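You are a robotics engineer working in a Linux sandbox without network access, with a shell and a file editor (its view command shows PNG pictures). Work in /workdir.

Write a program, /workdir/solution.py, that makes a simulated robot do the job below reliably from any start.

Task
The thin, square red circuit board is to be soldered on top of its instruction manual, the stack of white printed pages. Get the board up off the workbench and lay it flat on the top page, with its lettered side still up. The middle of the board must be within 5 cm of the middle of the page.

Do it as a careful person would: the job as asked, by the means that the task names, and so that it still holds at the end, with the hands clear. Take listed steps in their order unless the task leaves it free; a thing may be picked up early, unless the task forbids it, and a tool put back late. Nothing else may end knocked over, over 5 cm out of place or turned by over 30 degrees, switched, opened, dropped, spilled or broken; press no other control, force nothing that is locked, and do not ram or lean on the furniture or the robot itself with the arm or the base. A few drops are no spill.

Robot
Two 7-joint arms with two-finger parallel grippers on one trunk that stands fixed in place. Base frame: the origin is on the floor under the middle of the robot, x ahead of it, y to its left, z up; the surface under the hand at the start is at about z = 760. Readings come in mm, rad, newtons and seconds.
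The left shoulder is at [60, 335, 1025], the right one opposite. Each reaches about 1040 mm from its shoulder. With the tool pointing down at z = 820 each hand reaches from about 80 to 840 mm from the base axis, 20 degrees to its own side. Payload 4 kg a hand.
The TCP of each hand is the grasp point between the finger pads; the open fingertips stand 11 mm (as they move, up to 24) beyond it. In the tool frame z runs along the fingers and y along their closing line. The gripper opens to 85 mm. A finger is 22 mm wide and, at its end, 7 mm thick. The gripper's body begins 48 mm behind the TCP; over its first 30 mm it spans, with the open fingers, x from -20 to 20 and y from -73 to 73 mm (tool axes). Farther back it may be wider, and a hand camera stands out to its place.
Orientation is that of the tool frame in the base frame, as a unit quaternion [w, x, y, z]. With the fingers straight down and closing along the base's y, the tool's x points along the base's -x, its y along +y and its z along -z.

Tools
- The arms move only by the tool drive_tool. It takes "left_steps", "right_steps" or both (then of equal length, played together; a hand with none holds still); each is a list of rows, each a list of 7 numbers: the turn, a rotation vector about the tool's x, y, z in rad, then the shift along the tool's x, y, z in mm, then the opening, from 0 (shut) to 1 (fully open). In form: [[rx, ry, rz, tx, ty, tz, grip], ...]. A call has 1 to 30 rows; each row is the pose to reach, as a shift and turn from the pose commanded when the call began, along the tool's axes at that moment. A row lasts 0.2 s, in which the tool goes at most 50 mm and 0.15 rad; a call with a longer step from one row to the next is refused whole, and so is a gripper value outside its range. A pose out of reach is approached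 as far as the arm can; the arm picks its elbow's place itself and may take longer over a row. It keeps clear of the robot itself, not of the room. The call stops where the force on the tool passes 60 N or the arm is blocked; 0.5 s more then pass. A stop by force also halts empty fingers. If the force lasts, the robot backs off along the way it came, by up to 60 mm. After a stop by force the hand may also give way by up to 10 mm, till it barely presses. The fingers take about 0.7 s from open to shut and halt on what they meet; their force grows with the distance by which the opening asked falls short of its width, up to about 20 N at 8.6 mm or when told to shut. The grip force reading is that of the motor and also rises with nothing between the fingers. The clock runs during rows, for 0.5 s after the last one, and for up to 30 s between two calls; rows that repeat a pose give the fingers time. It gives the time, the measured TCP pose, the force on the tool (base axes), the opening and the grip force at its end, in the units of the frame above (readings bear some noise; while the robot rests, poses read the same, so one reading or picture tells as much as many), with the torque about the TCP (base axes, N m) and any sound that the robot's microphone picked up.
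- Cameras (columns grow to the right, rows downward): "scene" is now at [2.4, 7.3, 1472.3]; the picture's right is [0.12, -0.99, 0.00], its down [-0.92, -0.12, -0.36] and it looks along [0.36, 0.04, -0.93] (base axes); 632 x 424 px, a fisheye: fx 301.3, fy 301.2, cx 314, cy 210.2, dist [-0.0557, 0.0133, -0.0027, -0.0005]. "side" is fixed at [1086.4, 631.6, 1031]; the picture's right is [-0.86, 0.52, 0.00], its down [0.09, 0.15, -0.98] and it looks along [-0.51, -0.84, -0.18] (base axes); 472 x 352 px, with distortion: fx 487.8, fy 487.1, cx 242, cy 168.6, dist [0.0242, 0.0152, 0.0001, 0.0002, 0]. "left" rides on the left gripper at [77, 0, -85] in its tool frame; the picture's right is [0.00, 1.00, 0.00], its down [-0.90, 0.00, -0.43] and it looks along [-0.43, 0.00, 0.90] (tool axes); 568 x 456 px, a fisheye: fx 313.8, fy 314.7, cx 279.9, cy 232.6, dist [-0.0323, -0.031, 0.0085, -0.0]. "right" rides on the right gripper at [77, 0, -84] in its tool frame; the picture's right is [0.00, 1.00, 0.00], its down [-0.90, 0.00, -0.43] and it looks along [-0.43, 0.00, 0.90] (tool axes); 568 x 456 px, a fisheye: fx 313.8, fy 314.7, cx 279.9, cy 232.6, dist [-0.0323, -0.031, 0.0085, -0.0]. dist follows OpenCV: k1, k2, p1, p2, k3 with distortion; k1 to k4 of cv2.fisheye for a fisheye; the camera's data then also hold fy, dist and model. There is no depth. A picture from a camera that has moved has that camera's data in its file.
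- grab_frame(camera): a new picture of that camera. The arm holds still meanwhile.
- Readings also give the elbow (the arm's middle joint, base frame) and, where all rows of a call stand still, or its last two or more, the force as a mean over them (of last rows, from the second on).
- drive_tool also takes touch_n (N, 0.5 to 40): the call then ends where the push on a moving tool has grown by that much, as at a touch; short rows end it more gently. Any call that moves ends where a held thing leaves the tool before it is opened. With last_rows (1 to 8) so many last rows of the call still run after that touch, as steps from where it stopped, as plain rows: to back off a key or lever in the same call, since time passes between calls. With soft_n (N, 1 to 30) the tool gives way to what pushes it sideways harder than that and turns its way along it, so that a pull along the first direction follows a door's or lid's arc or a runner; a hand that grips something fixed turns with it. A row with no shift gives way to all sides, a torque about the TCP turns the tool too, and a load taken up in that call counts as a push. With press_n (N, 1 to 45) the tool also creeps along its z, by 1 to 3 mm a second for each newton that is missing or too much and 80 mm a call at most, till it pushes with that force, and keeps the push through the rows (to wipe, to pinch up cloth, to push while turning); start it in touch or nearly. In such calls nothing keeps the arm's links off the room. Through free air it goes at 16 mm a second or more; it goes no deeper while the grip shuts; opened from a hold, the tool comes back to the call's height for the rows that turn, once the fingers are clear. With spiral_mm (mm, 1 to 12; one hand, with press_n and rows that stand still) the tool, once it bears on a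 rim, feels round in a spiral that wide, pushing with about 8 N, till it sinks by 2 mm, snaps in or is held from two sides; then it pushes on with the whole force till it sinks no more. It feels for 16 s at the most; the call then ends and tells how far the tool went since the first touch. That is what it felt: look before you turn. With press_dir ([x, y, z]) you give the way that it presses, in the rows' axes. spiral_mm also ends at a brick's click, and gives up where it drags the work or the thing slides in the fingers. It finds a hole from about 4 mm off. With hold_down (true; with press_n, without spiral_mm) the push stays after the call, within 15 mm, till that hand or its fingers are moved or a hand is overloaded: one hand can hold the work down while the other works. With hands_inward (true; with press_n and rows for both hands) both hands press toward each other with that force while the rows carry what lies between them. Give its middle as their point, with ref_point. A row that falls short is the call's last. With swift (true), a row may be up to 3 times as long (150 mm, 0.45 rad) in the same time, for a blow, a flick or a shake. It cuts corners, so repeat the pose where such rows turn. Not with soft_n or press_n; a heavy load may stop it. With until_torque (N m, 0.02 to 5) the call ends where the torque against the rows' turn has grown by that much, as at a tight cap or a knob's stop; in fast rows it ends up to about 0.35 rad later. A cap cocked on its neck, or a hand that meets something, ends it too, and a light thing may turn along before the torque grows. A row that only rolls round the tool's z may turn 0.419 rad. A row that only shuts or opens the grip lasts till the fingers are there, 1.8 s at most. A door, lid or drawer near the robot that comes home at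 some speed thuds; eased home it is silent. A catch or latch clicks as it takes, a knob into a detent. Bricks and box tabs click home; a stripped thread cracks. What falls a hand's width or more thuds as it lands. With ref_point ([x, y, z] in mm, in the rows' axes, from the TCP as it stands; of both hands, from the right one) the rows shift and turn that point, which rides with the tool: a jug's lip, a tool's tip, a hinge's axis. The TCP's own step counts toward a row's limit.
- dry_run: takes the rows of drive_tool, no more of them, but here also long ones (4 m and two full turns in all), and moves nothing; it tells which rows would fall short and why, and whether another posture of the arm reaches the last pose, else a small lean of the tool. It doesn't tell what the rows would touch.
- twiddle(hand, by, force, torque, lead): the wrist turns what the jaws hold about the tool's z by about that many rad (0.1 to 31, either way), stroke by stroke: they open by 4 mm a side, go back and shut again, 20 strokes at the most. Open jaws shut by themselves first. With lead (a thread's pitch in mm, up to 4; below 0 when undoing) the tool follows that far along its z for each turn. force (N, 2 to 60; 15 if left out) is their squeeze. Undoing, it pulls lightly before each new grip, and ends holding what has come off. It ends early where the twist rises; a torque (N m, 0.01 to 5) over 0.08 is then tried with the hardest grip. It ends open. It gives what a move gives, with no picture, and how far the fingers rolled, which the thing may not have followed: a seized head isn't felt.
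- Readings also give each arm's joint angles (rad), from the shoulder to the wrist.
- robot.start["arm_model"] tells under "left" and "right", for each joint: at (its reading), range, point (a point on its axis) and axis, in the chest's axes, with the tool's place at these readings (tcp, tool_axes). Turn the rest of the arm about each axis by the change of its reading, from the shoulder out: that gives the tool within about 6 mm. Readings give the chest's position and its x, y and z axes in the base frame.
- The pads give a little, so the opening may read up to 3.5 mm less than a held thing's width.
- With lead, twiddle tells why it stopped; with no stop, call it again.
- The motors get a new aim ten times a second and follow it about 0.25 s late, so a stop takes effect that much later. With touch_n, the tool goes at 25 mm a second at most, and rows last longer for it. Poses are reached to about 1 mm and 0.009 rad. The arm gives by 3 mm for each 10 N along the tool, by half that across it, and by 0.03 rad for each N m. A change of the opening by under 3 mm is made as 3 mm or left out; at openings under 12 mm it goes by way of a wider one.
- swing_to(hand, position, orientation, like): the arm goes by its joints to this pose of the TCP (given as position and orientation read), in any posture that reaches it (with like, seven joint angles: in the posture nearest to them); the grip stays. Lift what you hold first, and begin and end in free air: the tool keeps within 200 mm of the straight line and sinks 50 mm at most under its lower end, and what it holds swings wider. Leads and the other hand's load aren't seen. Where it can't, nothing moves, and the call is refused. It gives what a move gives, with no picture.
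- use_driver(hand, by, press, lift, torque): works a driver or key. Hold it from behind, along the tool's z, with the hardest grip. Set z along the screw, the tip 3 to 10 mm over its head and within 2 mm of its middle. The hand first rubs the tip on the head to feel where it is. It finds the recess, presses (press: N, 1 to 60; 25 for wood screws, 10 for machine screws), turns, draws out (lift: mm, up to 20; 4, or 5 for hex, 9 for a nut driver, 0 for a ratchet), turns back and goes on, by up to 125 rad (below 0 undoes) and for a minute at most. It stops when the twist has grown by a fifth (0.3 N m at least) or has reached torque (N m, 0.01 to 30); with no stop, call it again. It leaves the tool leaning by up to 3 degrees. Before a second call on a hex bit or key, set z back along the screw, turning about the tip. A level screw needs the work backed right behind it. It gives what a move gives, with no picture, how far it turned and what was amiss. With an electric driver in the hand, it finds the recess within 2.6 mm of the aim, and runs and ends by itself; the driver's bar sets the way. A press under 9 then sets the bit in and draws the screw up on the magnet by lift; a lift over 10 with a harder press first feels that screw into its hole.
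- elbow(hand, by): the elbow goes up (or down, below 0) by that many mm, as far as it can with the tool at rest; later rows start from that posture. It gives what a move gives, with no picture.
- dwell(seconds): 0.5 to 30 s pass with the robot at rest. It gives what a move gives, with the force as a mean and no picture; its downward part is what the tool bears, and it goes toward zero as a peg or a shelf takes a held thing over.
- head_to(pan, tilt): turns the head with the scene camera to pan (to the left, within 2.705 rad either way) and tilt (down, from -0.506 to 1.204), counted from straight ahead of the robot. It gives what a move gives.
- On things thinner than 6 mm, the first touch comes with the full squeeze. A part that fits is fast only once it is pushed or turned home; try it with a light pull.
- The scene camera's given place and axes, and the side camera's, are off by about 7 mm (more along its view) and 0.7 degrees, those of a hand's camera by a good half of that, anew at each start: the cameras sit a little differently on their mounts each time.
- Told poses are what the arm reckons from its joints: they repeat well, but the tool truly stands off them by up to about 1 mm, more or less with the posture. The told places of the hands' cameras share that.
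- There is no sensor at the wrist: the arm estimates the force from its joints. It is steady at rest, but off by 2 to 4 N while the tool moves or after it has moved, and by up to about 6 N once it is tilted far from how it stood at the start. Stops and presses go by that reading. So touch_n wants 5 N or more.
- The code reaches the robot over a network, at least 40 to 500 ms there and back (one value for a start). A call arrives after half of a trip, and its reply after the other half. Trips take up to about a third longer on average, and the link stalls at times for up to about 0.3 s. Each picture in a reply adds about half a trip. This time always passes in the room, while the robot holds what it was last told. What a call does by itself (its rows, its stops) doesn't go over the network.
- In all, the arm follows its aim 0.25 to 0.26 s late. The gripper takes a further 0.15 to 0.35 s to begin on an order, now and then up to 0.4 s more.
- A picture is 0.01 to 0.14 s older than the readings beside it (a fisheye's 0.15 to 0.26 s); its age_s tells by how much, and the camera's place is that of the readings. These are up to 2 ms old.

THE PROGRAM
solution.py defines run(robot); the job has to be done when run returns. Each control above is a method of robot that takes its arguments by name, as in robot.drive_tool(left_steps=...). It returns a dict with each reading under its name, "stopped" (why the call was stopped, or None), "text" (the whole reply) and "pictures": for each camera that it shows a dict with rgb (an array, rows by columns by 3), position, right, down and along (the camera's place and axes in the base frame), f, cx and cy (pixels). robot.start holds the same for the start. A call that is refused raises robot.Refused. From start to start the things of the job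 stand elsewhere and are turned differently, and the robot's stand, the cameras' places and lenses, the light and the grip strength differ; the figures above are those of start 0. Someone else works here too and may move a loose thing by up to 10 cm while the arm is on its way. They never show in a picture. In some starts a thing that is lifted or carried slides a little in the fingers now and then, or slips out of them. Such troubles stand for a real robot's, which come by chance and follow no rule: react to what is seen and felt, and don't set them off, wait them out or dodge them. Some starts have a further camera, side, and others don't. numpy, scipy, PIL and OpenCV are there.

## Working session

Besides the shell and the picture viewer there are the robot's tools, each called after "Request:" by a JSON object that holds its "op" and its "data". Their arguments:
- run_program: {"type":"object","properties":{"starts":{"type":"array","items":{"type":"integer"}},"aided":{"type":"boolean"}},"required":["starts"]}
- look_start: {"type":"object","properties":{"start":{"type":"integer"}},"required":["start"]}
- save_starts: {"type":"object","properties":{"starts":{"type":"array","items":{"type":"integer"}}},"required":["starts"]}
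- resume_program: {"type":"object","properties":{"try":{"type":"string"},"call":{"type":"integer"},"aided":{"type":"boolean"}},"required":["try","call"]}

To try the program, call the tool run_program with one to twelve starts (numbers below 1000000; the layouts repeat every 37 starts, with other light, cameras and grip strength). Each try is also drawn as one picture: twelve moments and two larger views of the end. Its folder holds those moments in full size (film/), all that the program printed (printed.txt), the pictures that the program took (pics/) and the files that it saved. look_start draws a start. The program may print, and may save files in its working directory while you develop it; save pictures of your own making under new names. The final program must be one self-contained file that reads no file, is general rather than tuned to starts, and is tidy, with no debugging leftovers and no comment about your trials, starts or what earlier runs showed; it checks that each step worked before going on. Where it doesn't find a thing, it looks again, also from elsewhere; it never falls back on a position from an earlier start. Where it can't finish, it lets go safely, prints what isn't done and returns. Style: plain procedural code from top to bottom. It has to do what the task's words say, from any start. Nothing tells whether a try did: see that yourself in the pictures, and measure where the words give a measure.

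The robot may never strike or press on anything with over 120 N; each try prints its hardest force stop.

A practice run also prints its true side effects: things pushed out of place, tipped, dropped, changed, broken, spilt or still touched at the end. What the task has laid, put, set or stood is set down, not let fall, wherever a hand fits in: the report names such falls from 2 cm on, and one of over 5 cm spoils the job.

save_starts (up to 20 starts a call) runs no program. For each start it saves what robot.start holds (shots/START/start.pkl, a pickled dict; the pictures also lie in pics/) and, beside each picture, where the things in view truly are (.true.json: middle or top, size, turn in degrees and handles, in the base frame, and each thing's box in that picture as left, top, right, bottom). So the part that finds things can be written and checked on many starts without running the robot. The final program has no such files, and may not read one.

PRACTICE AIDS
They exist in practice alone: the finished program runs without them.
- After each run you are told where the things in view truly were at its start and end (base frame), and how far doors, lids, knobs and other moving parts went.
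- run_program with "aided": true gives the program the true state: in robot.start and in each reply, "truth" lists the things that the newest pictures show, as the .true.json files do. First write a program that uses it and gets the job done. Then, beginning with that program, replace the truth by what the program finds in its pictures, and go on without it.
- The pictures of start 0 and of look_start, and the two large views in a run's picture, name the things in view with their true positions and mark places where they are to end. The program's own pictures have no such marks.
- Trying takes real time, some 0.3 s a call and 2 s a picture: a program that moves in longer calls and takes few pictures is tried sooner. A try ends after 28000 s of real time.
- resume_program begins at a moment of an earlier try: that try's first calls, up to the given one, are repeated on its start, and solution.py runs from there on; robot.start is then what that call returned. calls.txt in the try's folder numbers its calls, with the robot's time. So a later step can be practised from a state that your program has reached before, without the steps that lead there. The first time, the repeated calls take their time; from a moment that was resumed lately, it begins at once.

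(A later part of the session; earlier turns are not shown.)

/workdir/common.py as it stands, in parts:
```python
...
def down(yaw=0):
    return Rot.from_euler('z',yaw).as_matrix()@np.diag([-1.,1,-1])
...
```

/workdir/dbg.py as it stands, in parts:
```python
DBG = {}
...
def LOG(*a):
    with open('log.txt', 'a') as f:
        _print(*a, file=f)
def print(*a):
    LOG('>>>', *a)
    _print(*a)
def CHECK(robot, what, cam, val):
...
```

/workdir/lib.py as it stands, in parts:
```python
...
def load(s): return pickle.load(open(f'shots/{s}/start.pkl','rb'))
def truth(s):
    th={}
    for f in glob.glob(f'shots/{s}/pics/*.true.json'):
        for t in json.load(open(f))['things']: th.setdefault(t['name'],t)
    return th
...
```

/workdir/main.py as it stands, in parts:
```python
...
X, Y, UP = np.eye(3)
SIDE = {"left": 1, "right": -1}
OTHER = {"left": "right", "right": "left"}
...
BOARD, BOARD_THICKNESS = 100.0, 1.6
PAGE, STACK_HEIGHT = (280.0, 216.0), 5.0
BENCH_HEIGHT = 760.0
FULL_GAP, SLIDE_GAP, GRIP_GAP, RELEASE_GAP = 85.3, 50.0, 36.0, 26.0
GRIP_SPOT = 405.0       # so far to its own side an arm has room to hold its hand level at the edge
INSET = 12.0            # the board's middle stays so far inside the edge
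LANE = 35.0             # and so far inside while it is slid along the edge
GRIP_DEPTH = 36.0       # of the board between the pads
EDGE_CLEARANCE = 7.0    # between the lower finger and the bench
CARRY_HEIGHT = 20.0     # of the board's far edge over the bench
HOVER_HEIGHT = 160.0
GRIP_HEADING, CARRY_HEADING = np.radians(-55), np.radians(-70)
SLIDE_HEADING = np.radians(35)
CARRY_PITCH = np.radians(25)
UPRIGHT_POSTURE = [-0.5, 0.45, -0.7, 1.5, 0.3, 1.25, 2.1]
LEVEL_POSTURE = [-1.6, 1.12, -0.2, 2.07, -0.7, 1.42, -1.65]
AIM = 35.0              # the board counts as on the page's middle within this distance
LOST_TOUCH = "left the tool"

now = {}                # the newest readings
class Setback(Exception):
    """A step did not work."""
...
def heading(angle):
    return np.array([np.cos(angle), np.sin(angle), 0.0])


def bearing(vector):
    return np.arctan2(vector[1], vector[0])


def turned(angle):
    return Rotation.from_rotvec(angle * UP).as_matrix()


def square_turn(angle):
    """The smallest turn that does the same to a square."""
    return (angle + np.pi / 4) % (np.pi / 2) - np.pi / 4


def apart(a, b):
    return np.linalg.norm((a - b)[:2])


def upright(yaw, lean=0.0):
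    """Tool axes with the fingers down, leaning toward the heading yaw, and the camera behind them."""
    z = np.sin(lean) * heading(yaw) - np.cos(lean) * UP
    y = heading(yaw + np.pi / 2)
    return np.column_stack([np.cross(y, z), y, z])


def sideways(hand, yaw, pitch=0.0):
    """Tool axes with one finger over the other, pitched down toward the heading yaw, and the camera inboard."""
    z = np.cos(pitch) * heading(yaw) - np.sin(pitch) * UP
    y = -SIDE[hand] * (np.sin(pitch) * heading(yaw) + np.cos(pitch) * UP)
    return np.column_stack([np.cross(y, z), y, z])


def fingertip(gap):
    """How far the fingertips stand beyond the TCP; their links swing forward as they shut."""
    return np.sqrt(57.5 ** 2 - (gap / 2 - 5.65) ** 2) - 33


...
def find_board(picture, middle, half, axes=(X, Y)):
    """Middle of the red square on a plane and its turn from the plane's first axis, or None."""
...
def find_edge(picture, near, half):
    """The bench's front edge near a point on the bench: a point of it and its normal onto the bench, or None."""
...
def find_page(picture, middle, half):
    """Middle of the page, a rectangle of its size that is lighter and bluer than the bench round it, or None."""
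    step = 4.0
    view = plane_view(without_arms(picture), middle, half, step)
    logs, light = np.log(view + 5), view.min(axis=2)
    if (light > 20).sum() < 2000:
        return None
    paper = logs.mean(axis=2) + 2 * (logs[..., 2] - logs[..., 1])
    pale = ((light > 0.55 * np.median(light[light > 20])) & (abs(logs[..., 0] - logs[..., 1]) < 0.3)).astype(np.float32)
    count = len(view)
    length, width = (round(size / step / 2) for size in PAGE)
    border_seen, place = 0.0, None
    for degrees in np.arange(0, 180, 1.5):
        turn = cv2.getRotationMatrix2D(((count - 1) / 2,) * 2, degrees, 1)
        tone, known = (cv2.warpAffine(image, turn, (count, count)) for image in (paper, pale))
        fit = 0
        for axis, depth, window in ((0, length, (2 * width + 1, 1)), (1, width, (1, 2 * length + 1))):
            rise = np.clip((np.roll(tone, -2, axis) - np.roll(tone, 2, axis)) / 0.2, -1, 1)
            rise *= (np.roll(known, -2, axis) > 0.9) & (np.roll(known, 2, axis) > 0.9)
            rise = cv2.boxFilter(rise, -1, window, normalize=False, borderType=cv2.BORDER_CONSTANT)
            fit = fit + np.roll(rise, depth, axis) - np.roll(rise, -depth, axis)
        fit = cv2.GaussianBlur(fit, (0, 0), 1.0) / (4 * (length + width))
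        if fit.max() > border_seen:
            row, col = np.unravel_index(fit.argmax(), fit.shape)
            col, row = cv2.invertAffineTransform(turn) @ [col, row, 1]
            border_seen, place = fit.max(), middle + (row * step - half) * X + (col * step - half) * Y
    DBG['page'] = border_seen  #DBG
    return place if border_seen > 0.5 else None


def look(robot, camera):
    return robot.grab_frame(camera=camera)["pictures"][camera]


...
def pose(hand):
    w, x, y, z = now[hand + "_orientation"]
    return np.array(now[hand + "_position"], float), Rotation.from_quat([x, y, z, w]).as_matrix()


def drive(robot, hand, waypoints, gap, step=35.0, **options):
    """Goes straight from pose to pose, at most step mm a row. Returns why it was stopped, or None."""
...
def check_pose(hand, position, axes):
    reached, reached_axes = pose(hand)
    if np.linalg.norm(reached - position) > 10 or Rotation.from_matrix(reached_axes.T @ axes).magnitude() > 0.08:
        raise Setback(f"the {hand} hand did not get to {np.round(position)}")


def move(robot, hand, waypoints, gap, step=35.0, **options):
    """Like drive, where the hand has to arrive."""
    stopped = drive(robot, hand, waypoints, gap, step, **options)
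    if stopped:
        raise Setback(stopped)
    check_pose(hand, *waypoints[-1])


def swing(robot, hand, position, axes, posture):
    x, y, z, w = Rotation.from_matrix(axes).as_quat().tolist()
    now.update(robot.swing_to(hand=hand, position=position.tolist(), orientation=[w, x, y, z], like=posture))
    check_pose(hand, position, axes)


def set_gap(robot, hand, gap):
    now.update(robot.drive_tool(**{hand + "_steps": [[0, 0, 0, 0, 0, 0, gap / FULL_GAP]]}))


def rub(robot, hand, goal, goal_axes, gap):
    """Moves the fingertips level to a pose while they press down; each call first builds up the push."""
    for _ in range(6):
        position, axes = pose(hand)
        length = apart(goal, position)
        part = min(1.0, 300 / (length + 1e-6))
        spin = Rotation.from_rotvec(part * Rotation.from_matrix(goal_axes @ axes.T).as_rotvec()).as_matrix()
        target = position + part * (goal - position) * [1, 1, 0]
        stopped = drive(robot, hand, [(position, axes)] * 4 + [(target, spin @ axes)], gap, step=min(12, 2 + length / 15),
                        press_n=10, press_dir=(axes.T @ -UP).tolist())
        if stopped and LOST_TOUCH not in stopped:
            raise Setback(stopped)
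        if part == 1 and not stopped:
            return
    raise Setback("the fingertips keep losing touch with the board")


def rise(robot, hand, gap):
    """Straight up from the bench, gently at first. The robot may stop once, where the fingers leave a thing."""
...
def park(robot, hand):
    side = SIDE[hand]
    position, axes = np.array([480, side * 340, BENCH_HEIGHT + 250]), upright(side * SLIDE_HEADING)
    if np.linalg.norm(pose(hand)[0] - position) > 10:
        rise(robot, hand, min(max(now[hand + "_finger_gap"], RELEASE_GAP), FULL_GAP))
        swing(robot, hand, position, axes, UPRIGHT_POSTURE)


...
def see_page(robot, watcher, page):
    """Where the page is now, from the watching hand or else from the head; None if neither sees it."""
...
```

View /workdir/runs/010_start6/film.png

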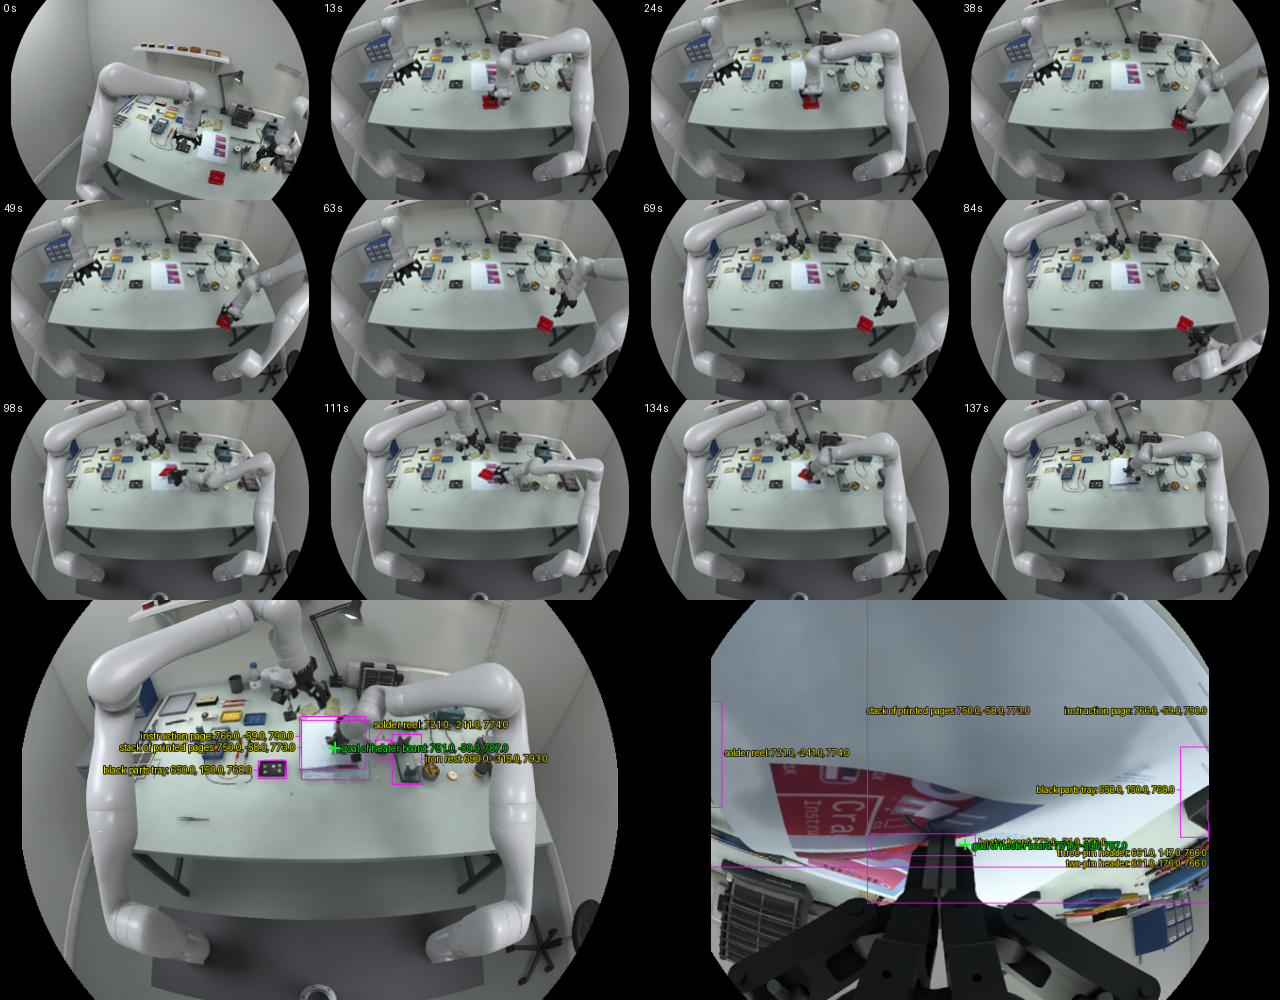

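```bash
cd /workdir && cat > exp1.py <<'E'
def _run(robot):
    now.update(robot.start)
    hand='right'
    park(robot,hand)
    page=see_page(robot,'left',np.array([745,-60,765.]))
    b=find_board(look(robot,'left'),page,300)[0]+1.6*UP
    yaw=bearing(b-[60,-335,0]); axes=upright(yaw,np.radians(30))
    tip=b-5*heading(yaw)
    gap=50
    p=tip-fingertip(gap)*axes[:,2]+5.5*UP
    move(robot,hand,[(p+150*UP,axes),(p+12*UP,axes)],gap)
    drive(robot,hand,[(p-15*UP,axes)],gap,step=1,touch_n=5)
    CHECK(robot,'peek','scene',None)
    for n in (2,3,3,4):
        P=pose(hand)[0]
        if drive(robot,hand,[(P,axes)]*4+[(P-20*X,axes)],gap,step=3,press_n=n,press_dir=(axes.T@-UP).tolist()): break
        see_page(robot,'left',page)
        CHECK(robot,'peek','scene',None)
    rise(robot,hand,gap)
E
cat main.py dbg.py exp1.py > solution.py
```

```text
(no output)
```

Request:
{"op": "resume_program", "data": {"try": "009_start6", "call": 65, "aided": true}}

```text
start 6: the program ran to its end; ended at 154 s after 20 calls; force stops 0; side effects: page under was pushed out of place; page top was pushed out of place; picture: runs/011_start6/film.png
truly, at the start (base frame, mm): heater board middle [493.0, -123.0, 761.0], turned -89.0 degrees; stack of printed pages middle [745.0, -60.0, 762.0], turned -178.0 degrees; three-pin header middle [639.0, 125.0, 766.0], turned 31.0 degrees; black parts tray middle [650.0, 150.0, 768.0], turned -90.0 degrees; three-pin header middle [661.0, 147.0, 766.0], turned -6.0 degrees; black test lead middle [630.0, 308.0, 766.0]; red test lead middle [649.0, 316.0, 768.0]; black test probe middle [765.0, 250.0, 766.0], turned 180.0 degrees; tweezers middle [452.0, 392.0, 765.0], turned -90.0 degrees; brass wool tip cleaner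 middle [635.0, -395.0, 781.0], turned -90.0 degrees; red test probe middle [765.0, 285.0, 766.0], turned 180.0 degrees; tweezer leg middle [448.0, 382.0, 765.0], turned to -0.0 degrees (shut 0.0, open 4.0); instruction page middle [742.0, -61.0, 765.0], its own corners [[877.0, 52.0, 765.0], [598.0, 41.0, 765.0], [607.0, -175.0, 765.0], [886.0, -164.0, 765.0]], 100% lying open; instruction page middle [749.0, -63.0, 765.0], its own corners [[885.0, 50.0, 765.0], [605.0, 40.0, 765.0], [613.0, -175.0, 765.0], [892.0, -166.0, 765.0]], 100% lying open; near crocodile clip middle [862.0, 73.0, 844.0], turned to -0.0 degrees (shut -70.0, open 70.0); piece of solder wire middle [655.0, -195.0, 760.0], turned -2.0 degrees
truly, at the end (base frame, mm): heater board middle [665.0, -57.0, 766.0], turned -122.0 degrees; stack of printed pages middle [745.0, -60.0, 762.0], turned -178.0 degrees; instruction page middle [668.0, -63.0, 768.0], its own corners [[802.0, 51.0, 765.0], [524.0, 37.0, 776.0], [535.0, -178.0, 778.0], [813.0, -164.0, 765.0]], 100% lying open; instruction page middle [674.0, -65.0, 766.0], its own corners [[809.0, 49.0, 765.0], [530.0, 37.0, 775.0], [539.0, -178.0, 769.0], [818.0, -166.0, 765.0]], 100% lying open; piece of solder wire middle [655.0, -195.0, 760.0], turned -2.0 degrees; solder reel middle [721.0, -241.0, 774.0], turned -168.0 degrees; two-pin header middle [664.0, 125.0, 766.0], turned -90.0 degrees; three-pin header middle [639.0, 125.0, 766.0], turned 31.0 degrees; near crocodile clip middle [862.0, 73.0, 844.0], turned to -0.0 degrees (shut -70.0, open 70.0); three-pin header middle [661.0, 147.0, 766.0], turned -6.0 degrees; black parts tray middle [650.0, 150.0, 768.0], turned -90.0 degrees; near arm link middle [867.0, 85.0, 822.0],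 turned to -0.0 degrees (shut -60.0, open 60.0); iron rest middle [690.0, -315.0, 793.0], turned -90.0 degrees; two-pin header middle [636.0, 173.0, 766.0], turned -43.0 degrees; two-pin header middle [661.0, 176.0, 766.0], turned -80.0 degrees; plywood end plate middle [954.0, -64.0, 767.0], turned 180.0 degrees
truly, parts that move: tweezer leg turns from 0 (shut) to 4 (open) degrees: -0 at the start, -0 to -0 on the way, -0 at the end; near crocodile clip turns from -70 (shut) to 70 (open) degrees: -0 at the start, -0 to -0 on the way, -0 at the end; near arm link turns from -60 (shut) to 60 (open) degrees: -0 at the start, -0 to -0 on the way, -0 at the end
```

```bash
cd /workdir && cut -c1-260 runs/011_start6/log.txt
```

```text
1 swing r 0 {} t 126.6 [480.9, -338.9, 1009.8] F [3.1, -0.3, -0.2] g 26.0 0.1 q [-0.6, 0.4, -0.8, 1.6, 0.3, 1.3, 2.3] ez 1414  
   # page left err [ 8.2 -7.8  3. ] true [745.0, -60.0, 762.0] -178.0 [[744.0, -62.0], [750.0, -63.0]] {'page': 0.93}
4 drive r 15 {} t 131.7 [732.9, -73.5, 800.5] F [2.1, 0.7, -0.3] g 49.9 0.0 q [0.1, 1.0, -0.6, 1.4, 1.0, 0.5, 2.4] ez 1254  
5 drive r 26 {'touch_n': 5} t 135.4 [734.0, -72.6, 790.5] F [-0.1, -1.5, 1.8] g 49.9 0.2 q [0.1, 1.0, -0.5, 1.4, 1.1, 0.5, 2.4] ez 1248 stopped in row 15 (right hand): the force on the tool changed by as much as 
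   # peek scene None {'fill': 0.69, 'size': 98.61} ([744.0, -58.0, 766.0], -122.0, 0, [765.0, 767.0])
7 drive r 11 {'press_n': 2} t 138.5 [714.3, -72.4, 790.5] F [5.2, 2.3, 2.1] g 49.9 0.1 q [0.1, 1.0, -0.5, 1.5, 1.1, 0.4, 2.3] ez 1263  
   # page left err [ 4.1 -3.9  3. ] true [745.0, -60.0, 762.0] -178.0 [[726.0, -62.0], [732.0, -63.0]] {'page': 0.52}
   # peek scene None {} ([725.0, -58.0, 766.0], -123.0, 0, [765.0, 767.0])
10 drive r 11 {'press_n': 3} t 142.0 [694.2, -71.4, 790.4] F [5.1, 0.0, 2.9] g 49.9 0.2 q [0.1, 0.9, -0.5, 1.5, 1.1, 0.4, 2.2] ez 1275  
   # page left err [ 4.2 -8.   3. ] true [745.0, -60.0, 762.0] -178.0 [[707.0, -62.0], [713.0, -63.0]] {'page': 0.57}
   # peek scene None {} ([706.0, -57.0, 766.0], -122.0, 0, [765.0, 767.0])
13 drive r 11 {'press_n': 3} t 145.6 [673.7, -72.4, 790.6] F [2.7, 0.4, 2.9] g 49.9 0.3 q [0.2, 0.9, -0.4, 1.6, 1.1, 0.3, 2.1] ez 1290  
   # page left err [ 4.2 -8.   3. ] true [745.0, -60.0, 762.0] -178.0 [[688.0, -63.0], [694.0, -64.0]] {'page': 0.6}
   # peek scene None {} ([686.0, -57.0, 766.0], -123.0, 0, [765.0, 767.0])
16 drive r 11 {'press_n': 4} t 149.3 [654.4, -73.0, 790.5] F [2.0, 1.4, 4.0] g 49.9 0.5 q [0.2, 0.9, -0.3, 1.7, 1.2, 0.3, 2.0] ez 1302  
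   # page left err [ 4.1 -3.9  3. ] true [745.0, -60.0, 762.0] -178.0 [[670.0, -64.0], [676.0, -65.0]] {'page': 0.63}
   # peek scene None {} ([667.0, -58.0, 766.0], -123.0, 0, [765.0, 767.0])
19 drive r 4 {} t 152.2 [653.5, -72.6, 803.1] F [1.5, 2.2, 1.4] g 49.9 0.1 q [0.2, 0.8, -0.4, 1.7, 1.2, 0.3, 2.1] ez 1306  
20 drive r 4 {} t 153.7 [653.9, -73.3, 920.1] F [1.0, 0.2, 0.6] g 49.9 0.1 q [0.0, 0.7, -0.7, 1.6, 0.9, 0.6, 2.4] ez 1345  
```

```bash
cd /workdir && cp main.py main_v2.py && python3 - <<'E'
s=open('main.py').read()
def rep(a,b):
    global s
    assert s.count(a)==1,(s.count(a),a)
    s=s.replace(a,b)
head=s[:s.index("def rub(")]
s=head
rep('''    """Middle of the page, a rectangle of its size that is lighter and bluer than the bench round it, or None."""''',
    '''    """Middle and turn of the page, a rectangle of its size, lighter and bluer than the bench round it; or None."""''')
rep("border_seen, place = 0.0, None","border_seen, page = 0.0, None")
rep("""            border_seen, place = fit.max(), middle + (row * step - half) * X + (col * step - half) * Y
""","""            border_seen = fit.max()
            page = middle + (row * step - half) * X + (col * step - half) * Y, -np.radians(degrees)
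""")
rep("return place if border_seen > 0.5 else None","return page if border_seen > 0.5 else None")
rep('''def upright(yaw, lean=0.0):''','''def overlap(board, page):
    """Whether the board lies on the page or all but touches it; each is given by its middle and turn."""
    outlines = [(middle[:2].tolist(), size, float(np.degrees(turn)))
                for (middle, turn), size in ((board, (BOARD + 16,) * 2), (page, PAGE))]
    return cv2.rotatedRectangleIntersection(*outlines)[0] != cv2.INTERSECT_NONE


def upright(yaw, lean=0.0):''')
rep('''AIM = 35.0              # the board counts as on the page's middle within this distance
''','''SLIDE_FORCE, PAPER_FORCE = 10.0, 3.5
AIM = 38.0              # the board counts as on the page's middle within this distance
ATTEMPTS = 10
''')
s+='''def touch_down(robot, hand, place, axes, gap, step):
    """Lowers the fingertips until they rest on a place. Returns what the upward force read in free air."""
    position = place - fingertip(gap) * axes[:, 2] + 11 * abs(axes[2, 0]) * UP
    move(robot, hand, [(position + 60 * UP, axes), (position + 12 * UP, axes)], gap)
    idle = now[hand + "_force"][2]
    if not drive(robot, hand, [(position - 15 * UP, axes)], gap, step, touch_n=5):
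        raise Setback("the fingertips felt nothing")
    return idle


def rub(robot, hand, goal, goal_axes, gap, force, step):
    """Moves the fingertips level to a pose while they press down; each call first builds up the push."""
    for _ in range(8):
        position, axes = pose(hand)
        length = apart(goal, position)
        part = min(1.0, 25 * step / (length + 1e-6))
        spin = Rotation.from_rotvec(part * Rotation.from_matrix(goal_axes @ axes.T).as_rotvec()).as_matrix()
        waypoints = [(position, axes)] * 4 + [(position + part * (goal - position) * [1, 1, 0], spin @ axes)]
        stopped = drive(robot, hand, waypoints, gap, min(step, 2 + length / 15),
                        press_n=max(force, 1.0), press_dir=(axes.T @ -UP).tolist())
        if stopped and LOST_TOUCH not in stopped:
            raise Setback(stopped)
        if part == 1 and not stopped:
            return
    raise Setback("the fingertips keep losing touch with the board")


def rise(robot, hand, gap):
    """Straight up from the bench, gently at first. The robot may stop once, where the fingers leave a thing."""
    position, axes = pose(hand)
    height = BENCH_HEIGHT + HOVER_HEIGHT
    if position[2] < height - 15:
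        drive(robot, hand, [(position + 15 * UP, axes)], gap, step=4)
        drive(robot, hand, [(np.array([*position[:2], height]), axes)], gap)
    if pose(hand)[0][2] < height - 50:
        raise Setback(f"the {hand} hand cannot rise")


def park(robot):
    """Both hands up from the bench and out to their sides, where they hide nothing from the head."""
    for hand in SIDE:
        rise(robot, hand, np.clip(now[hand + "_finger_gap"], 0, FULL_GAP))
    for hand in sorted(SIDE, key=lambda hand: -pose(hand)[0][2]):
        position = np.array([480, SIDE[hand] * 340, BENCH_HEIGHT + 250])
        if np.linalg.norm(pose(hand)[0] - position) > 10:
            swing(robot, hand, position, upright(SIDE[hand] * SLIDE_HEADING), UPRIGHT_POSTURE)


def holds_board(hand):
    return 0.6 < now[hand + "_finger_gap"] < 5 and now[hand + "_grip_force"] > 3


# The steps of the job

def search(robot, find, name, height):
    """Looks over the bench with the head, then with the parked hands, then with the head turned."""
    views = [("scene", 0.0), ("left", None), ("right", None), ("scene", 0.5), ("scene", -0.5)]
    for camera, pan in views * 2:
        if pan is not None and abs(now["head pan, tilt"][0] - pan) + abs(now["head pan, tilt"][1] - 0.95) > 0.02:
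            now.update(robot.head_to(pan=pan, tilt=0.95))
        found = find(look(robot, camera), np.array([650, 0, BENCH_HEIGHT + height]), 600)
        CHECK(robot, 'page' if name == 'manual' else 'board', camera, found)  #DBG
        if found is not None:
            return found
    raise Setback(f"the {name} is not to be seen")


def watch(robot, hand, place):
    """Brings a hand's camera to where it looks down on a place, high enough for the other hand to work there."""
    yaw = -SIDE[hand] * np.radians(20)
    position = np.array([*(place - 160 * heading(yaw) + SIDE[hand] * 20 * Y)[:2], BENCH_HEIGHT + 280])
    stopped = drive(robot, hand, [(position, upright(yaw, np.radians(17)))], FULL_GAP)
    if stopped:
        raise Setback(stopped)


def see_board_on_page(robot, watcher, page):
    """The middles of board and page, both from one picture of the watching hand or else of the head."""
    for camera in (watcher, "scene"):
        picture = look(robot, camera)
        board, sheet = find_board(picture, page + BOARD_THICKNESS * UP, 300), find_page(picture, page, 340)
        CHECK(robot, 'board', camera, board)  #DBG
        CHECK(robot, 'page', camera, sheet)  #DBG
        if board is not None and sheet is not None:
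            return board[0], sheet[0]
    raise Setback("the board is not to be seen by the manual")


def see_edge(robot, picture, middle):
    """A point of the bench's edge in front of the board, and the edge's normal onto the bench."""
    near = np.array([*middle[:2], BENCH_HEIGHT])
    edge = find_edge(picture, near, 160) or find_edge(picture, near, 320) or find_edge(look(robot, "scene"), near, 600)
    CHECK(robot, 'edge', '', edge)  #DBG
    if edge is None:
        raise Setback("the bench's edge is not to be seen")
    return edge


def slide(robot, hand, middle, route, turn):
    """Sets two fingertips on the board and slides it along the route of its middle, turning it on the way.

    Returns where the board should be afterwards, at the height at which the fingers felt it.
    """
    touch_down(robot, hand, middle + turned(-turn) @ (12 * X), upright(SIDE[hand] * SLIDE_HEADING - turn), SLIDE_GAP, 2)
    board = find_board(look(robot, hand), middle, 201)
    CHECK(robot, 'board', hand, board)  #DBG
    if board is None or apart(board[0], middle) > 10:
        return middle if board is None else board[0]

    position, axes = pose(hand)
    lengths = np.cumsum([apart(a, b) for a, b in zip([middle, *route], route)]) + 1e-6
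    for place, length in zip(route, lengths):
        spin = turned(turn * length / lengths[-1])
        rub(robot, hand, place + spin @ (position - middle), spin @ axes, SLIDE_GAP, SLIDE_FORCE, 12)
    return np.array([*route[-1][:2], position[2] - fingertip(SLIDE_GAP)])


def bring_to_edge(robot, hand, middle):
    """Slides the board until it juts over the edge, a side facing the way the hand will come.

    Returns its middle, that way, how far inside the edge the middle lies, and the edge's normal.
    """
    side = SIDE[hand]
    axes = upright(side * SLIDE_HEADING)
    for _ in range(10):
        stopped = drive(robot, hand, [(middle + 12 * X + HOVER_HEIGHT * UP, axes)], SLIDE_GAP)
        picture = look(robot, hand)
        board = find_board(picture, middle, 201)
        CHECK(robot, 'board', hand, board)  #DBG
        if stopped or board is None:
            raise Setback(stopped or "the board is not under the hand")
        aimed_at, (middle, turn) = middle, board
        if apart(middle, aimed_at) > 40:
            continue
        point, normal = see_edge(robot, picture, middle)
        inset = (middle - point) @ normal
        wanted = bearing(normal) + side * GRIP_HEADING
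        turn = square_turn(wanted - turn)
        along = np.cross(UP, normal) * (side * GRIP_SPOT - middle[1])
        if np.linalg.norm(along) > 40 or abs(turn) > np.radians(7):
            # A turn needs some travel as well, or the fingertips would skid on the board.
            lane = middle + (LANE - inset) * normal
            route = [lane - 40 * side * Y] if np.linalg.norm(along) < 40 else [lane] if inset > 70 else []
            middle = slide(robot, hand, middle, route + [lane + along], turn)
        elif not INSET - 3 < inset < INSET + 5:
            middle = slide(robot, hand, middle, [middle + (INSET - inset) * normal], turn)
        else:
            # A second look, a quarter turn on, cancels the error of the camera's mount.
            spin = turned(side * np.pi / 2)
            move(robot, hand, [(pose(hand)[0], spin @ axes)], SLIDE_GAP)
            second = find_board(look(robot, hand), middle, 201)
            CHECK(robot, 'board', hand, second)  #DBG
            if second is not None and apart(second[0], middle) < 25:
                error = np.linalg.solve(spin[:2, :2] - np.eye(2), (second[0] - middle)[:2])
                CHECK(robot, 'board', 'cal', (middle - [*error, 0], wanted - turn))  #DBG
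                return middle - [*error, 0], wanted - turn, inset, normal
        rise(robot, hand, SLIDE_GAP)
    raise Setback("the board did not come to lie over the edge")


def check_unmoved(robot, seen):
    """Makes sure that the head still sees the board where it saw it before."""
    board = find_board(look(robot, "scene"), seen, 201)
    CHECK(robot, 'board', 'scene', board)  #DBG
    if board is None or apart(board[0], seen) > 8:
        raise Setback("the board is no longer where it was")


def grip(robot, hand, middle, yaw, inset, normal):
    """Takes the jutting part of the board by its faces. Returns the board's middle in the tool's axes."""
    axes = sideways(hand, yaw)
    across, forward = axes[:, 0], axes[:, 2]
    # The fingers keep off the bench by gripping nearer to the corner that juts out.
    tip = middle - (BOARD / 2 - GRIP_DEPTH) * forward
    aside = (inset + (tip - middle) @ normal + EDGE_CLEARANCE) / -(across @ normal) + 11
    position = tip + np.clip(aside, 0, 34) * across - fingertip(0) * forward
    ready = position - (GRIP_DEPTH + 16) * forward

    seen = find_board(look(robot, "scene"), middle, 201)
    CHECK(robot, 'board', 'scene', seen)  #DBG
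    if seen is None or apart(seen[0], middle) > 50:
        raise Setback("the head does not see the board at the edge")
    set_gap(robot, hand, GRIP_GAP)
    swing(robot, hand, ready + 140 * UP, axes, LEVEL_POSTURE)
    check_unmoved(robot, seen[0])
    move(robot, hand, [(ready + 30 * UP, axes)], GRIP_GAP)
    move(robot, hand, [(ready, axes)], GRIP_GAP, step=8)
    check_unmoved(robot, seen[0])
    try:
        if drive(robot, hand, [(position, axes)], GRIP_GAP, step=5, touch_n=7):
            position = position - min((position - pose(hand)[0]) @ normal + 3, 12) * normal
            drive(robot, hand, [(position, axes)], GRIP_GAP, step=5, touch_n=7)
        check_pose(hand, position, axes)
        check_unmoved(robot, seen[0])
        set_gap(robot, hand, 0)
        if not holds_board(hand):
            raise Setback("the fingers did not get hold of the board")
    except Setback:
        set_gap(robot, hand, GRIP_GAP)
        drive(robot, hand, [(ready, axes)], GRIP_GAP, step=8)
        raise
    return axes.T @ (middle - pose(hand)[0]) * [1, 0, 1]


def held_pose(hand, held, place, lowest, yaw, pitch=CARRY_PITCH):
    """The tool pose that puts the held board's middle over a place and its lowest corner at a height."""
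    middle, turn = held
    axes = sideways(hand, yaw, pitch)
    drop = np.sin(pitch) * BOARD / 2 * (abs(np.cos(turn)) + abs(np.sin(turn))) + BOARD_THICKNESS / 2
    return np.array([*place[:2], lowest + drop]) - axes @ middle, axes


def carry(robot, hand, waypoints, step):
    stopped = drive(robot, hand, waypoints, 0, step)
    if not holds_board(hand):
        raise Setback("the board has slipped out of the fingers")
    if stopped:
        raise Setback(stopped)
    check_pose(hand, *waypoints[-1])


def see_held(picture, hand, held):
    """How the board sits in the fingers now: its middle in the tool's axes and its turn about their closing line."""
    position, axes = pose(hand)
    board = find_board(picture, position + axes @ held[0], 90, (axes[:, 2], axes[:, 0]))
    CHECK(None, 'held', OTHER[hand], board)  #DBG
    return held if board is None else (axes.T @ (board[0] - position), square_turn(board[1]))


def lay_down(robot, hand, held, place):
    """Sets the board's far edge on a surface, lowers its near edge on the lower finger and draws that out."""
    yaw = bearing(pose(hand)[1][:, 2])
    drive(robot, hand, [held_pose(hand, held, place, place[2] + 4, yaw)], 0, step=3, touch_n=7)
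    CHECK(robot, 'down', 'scene', None)  #DBG
    position, axes = pose(hand)
    tip = np.array([*(position + fingertip(0) * axes[:, 2])[:2], place[2]])
    for gap in (13, 19, RELEASE_GAP):
        set_gap(robot, hand, gap)
    extra = 0.0
    for back, height, degrees in ((13, 9.5, 33), (25, 8.5, 42), (60, 8.5, 45)):
        axes = sideways(hand, yaw, np.radians(degrees))
        lower_tip = fingertip(RELEASE_GAP) * axes[:, 2] + SIDE[hand] * RELEASE_GAP / 2 * axes[:, 1]
        position = tip - back * heading(yaw) + height * UP - lower_tip
        while drive(robot, hand, [(position + extra * UP, axes)], RELEASE_GAP, step=3, touch_n=7) and extra < 12:
            extra += 3
    rise(robot, hand, RELEASE_GAP)
    drive(robot, hand, [(pose(hand)[0] - 150 * heading(yaw), axes)], RELEASE_GAP)


def take_to_page(robot, hand, held, bench, page):
    """Lifts the gripped board, carries it low over the bench and lays it on the page. Returns the page's middle."""
    side, low = SIDE[hand], bench + CARRY_HEIGHT
    position, axes = pose(hand)
    start, yaw = position + axes @ held[0], bearing(axes[:, 2])
    try:
        # The gripper's body only clears the bench with the hand pitched down.
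        carry(robot, hand, [held_pose(hand, held, start + 20 * part * X, low - 6 * (1 - part), yaw, part * CARRY_PITCH)
                            for part in np.linspace(0, 1, 6)], step=7)
        CHECK(robot, 'lifted', 'scene', None)  #DBG
        # The way leads along the free front of the bench, and from there onto the page.
        before_page = np.array([max(page[0] - 225, start[0] + 140), page[1] + side * 100])
        carry(robot, hand, [held_pose(hand, held, place, low, side * CARRY_HEADING)
                            for place in (start + 60 * X - 30 * side * Y, before_page)], step=20)
        for _ in range(5):
            picture = look(robot, OTHER[hand])
            held = see_held(picture, hand, held)
            seen = find_page(picture, page, 340)
            CHECK(robot, 'page', OTHER[hand], seen)  #DBG
            page = page if seen is None else seen[0]
            target = held_pose(hand, held, page, low, side * GRIP_HEADING)
            if apart(target[0], pose(hand)[0]) < 12:
                break
            carry(robot, hand, [target], step=20)
    except (Setback, robot.Refused):
        if holds_board(hand):
            position, axes = pose(hand)
            here = position + axes @ held[0]
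            surface = bench + (STACK_HEIGHT if apart(here, page) < 250 else 0)
            lay_down(robot, hand, held, np.array([max(here[0], start[0] + 40), here[1], surface]))
        raise
    lay_down(robot, hand, held, np.array([*page[:2], bench + STACK_HEIGHT]))
    return page


def reach_onto_paper(robot, hand, place):
    """Leans a hand out from its shoulder and sets its fingertips down lightly. Returns the force to press with."""
    outward = place - SHOULDER * [1, SIDE[hand], 1]
    lean = np.arcsin(np.clip((np.linalg.norm(outward[:2]) - 660) / 330, 0.3, 0.55))
    axes = upright(bearing(outward), lean)
    move(robot, hand, [(place - 100 * axes[:, 2] + 80 * UP, axes)], PAPER_GAP)
    return touch_down(robot, hand, place, axes, PAPER_GAP, 1) + PAPER_FORCE


def pull_off_page(robot, hand, page):
    """Draws a board that lies off the page's middle back onto the bench, while the other hand pins the loose sheets."""
    holder = OTHER[hand]
    watch(robot, holder, page)
    middle, page = see_board_on_page(robot, holder, page)
    if apart(middle, page) < AIM:
        return
    front = see_edge(robot, look(robot, holder), middle)[0][0]
    away = (page - middle) / apart(page, middle) / 2 + SIDE[holder] * Y
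    force = reach_onto_paper(robot, holder, page + 85 * heading(bearing(away)))
    position, axes = pose(holder)
    drive(robot, holder, [(position, axes)] * 4, PAPER_GAP,
          press_n=max(force, 1.0), press_dir=(axes.T @ -UP).tolist(), hold_down=True)
    force = reach_onto_paper(robot, hand, middle - 10 * X)
    position, axes = pose(hand)
    rub(robot, hand, position - (middle[0] - max(page[0] - 245, front + 60)) * X, axes, PAPER_GAP, force, 5)
    CHECK(robot, 'peek', 'scene', None)  #DBG


def attempt(robot):
    """One go at the job, from wherever the board lies. Returns whether it was seen on the page's middle."""
    park(robot)
    board = search(robot, find_board, "board", BOARD_THICKNESS)
    page = search(robot, find_page, "manual", STACK_HEIGHT)
    if apart(board[0], page[0]) < AIM:
        return True
    if overlap(board, page):
        pull_off_page(robot, "left" if board[0][1] > page[0][1] else "right", page[0])
        return False
    hand = "left" if board[0][1] > 0 else "right"
    middle, yaw, inset, normal = bring_to_edge(robot, hand, board[0])
    watch(robot, OTHER[hand], page[0])
    held = grip(robot, hand, middle, yaw, inset, normal), 0.0
    page = take_to_page(robot, hand, held, middle[2] - BOARD_THICKNESS, page[0])
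    return apart(*see_board_on_page(robot, OTHER[hand], page)) < AIM


def run(robot):
    now.update(robot.start)
    for _ in range(ATTEMPTS):
        try:
            if attempt(robot):
                print("The board lies on the middle of the top page.")
                return
        except (Setback, robot.Refused) as trouble:
            print("Setback:", trouble)
            CHECK(robot, 'setback', 'scene', None)  #DBG
    try:
        park(robot)
    except (Setback, robot.Refused) as trouble:
        print("The hands could not be parked:", trouble)
    print("Not done: the board does not lie on the middle of the top page.")
'''
rep("FULL_GAP, SLIDE_GAP, GRIP_GAP, RELEASE_GAP = 85.3, 50.0, 36.0, 26.0","SHOULDER = np.array([60.0, 335.0, 1025.0])\nFULL_GAP, SLIDE_GAP, GRIP_GAP, RELEASE_GAP, PAPER_GAP = 85.3, 50.0, 36.0, 26.0, 20.0")
open('main.py','w').write(s)
E
python3 - <<'E'
# offline check of page turn + overlap on saved starts
import numpy as np
from lib import *
src=open('/workdir/main.py').read()
G={'DBG':{}}; exec(src,G)
for s in (0,11,13,15,18):
    st=load(s); G['now'].update(st); t=truth(s)
    for cam in ('scene','left','right'):
        p=G['find_page'](st['pictures'][cam],np.array([650,0,765.]),600)
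        b=G['find_board'](st['pictures'][cam],np.array([650,0,761.6]),600)
        if p: print(s,cam,p[0].round(),round(np.degrees(p[1])%180,1),t['stack of printed pages']['yaw']%180,b and G['overlap'](b,p))
print(G['overlap']((np.array([0,160,0.]),0),(np.zeros(3),0)),G['overlap']((np.array([0,180,0.]),0),(np.zeros(3),0)),G['overlap']((np.array([190,0,0.]),0),(np.zeros(3),0)),G['overlap']((np.array([150,150,0.]),np.pi/4),(np.zeros(3),np.pi/4))  ,G['overlap']((np.array([130,130,0.]),np.pi/4),(np.zeros(3),np.pi/4)),G['overlap']((np.array([130,-130,0.]),np.pi/4),(np.zeros(3),np.pi/4)),G['overlap']((np.array([0,0,0.]),0),(np.zeros(3),0)))
E
```

```text
0 scene [800.  48. 765.] 3.0 2.0 False
0 left [792.  43. 765.] 3.0 2.0 False
0 right [792.  47. 765.] 3.0 2.0 False
11 scene [754. -34. 765.] 172.5 172.0 False
11 left [729. -41. 765.] 171.0 172.0 False
11 right [722. -38. 765.] 172.5 172.0 False
13 scene [731.   5. 765.] 172.5 172.0 False
13 left [733.  11. 765.] 171.0 172.0 False
13 right [740.   6. 765.] 171.0 172.0 False
15 scene [797.  20. 765.] 4.5 4.0 False
15 left [780.  26. 765.] 4.5 4.0 False
15 right [769.  17. 765.] 4.5 4.0 False
18 scene [687.  17. 765.] 175.5 175.0 False
18 left [687.  13. 765.] 175.5 175.0 False
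18 right [686.  -7. 765.] 175.5 175.0 False
True False True False True False True
```

```bash
cd /workdir && cat > exp2.py <<'E'
_take=take_to_page
_first=[True]
def take_to_page(robot,hand,held,bench,page):
    global find_page
    if not _first[0]: return _take(robot,hand,held,bench,page)
    _first[0]=False
    k=int(abs(robot.start['left_position'][0])*10)%4
    off=[(-55,20),(-110,45),(-165,70),(-20,-55)][k]
    LOG('OFFSET',off)
    fp=find_page; find_page=lambda *a:None
    try: _take(robot,hand,held,bench,page+[off[0],SIDE[hand]*off[1],0])
    finally: find_page=fp
    return page
E
cat main.py dbg.py exp2.py > solution.py; python3 -c "
from lib import *
print([(s,int(abs(load(s)['left_position'][0])*10)%4) for s in range(26)])"
```

```text
[(0, 0), (1, 3), (2, 3), (3, 1), (4, 3), (5, 2), (6, 3), (7, 1), (8, 1), (9, 1), (10, 0), (11, 3), (12, 3), (13, 2), (14, 1), (15, 0), (16, 1), (17, 1), (18, 2), (19, 1), (20, 1), (21, 1), (22, 0), (23, 0), (24, 1), (25, 2)]
```

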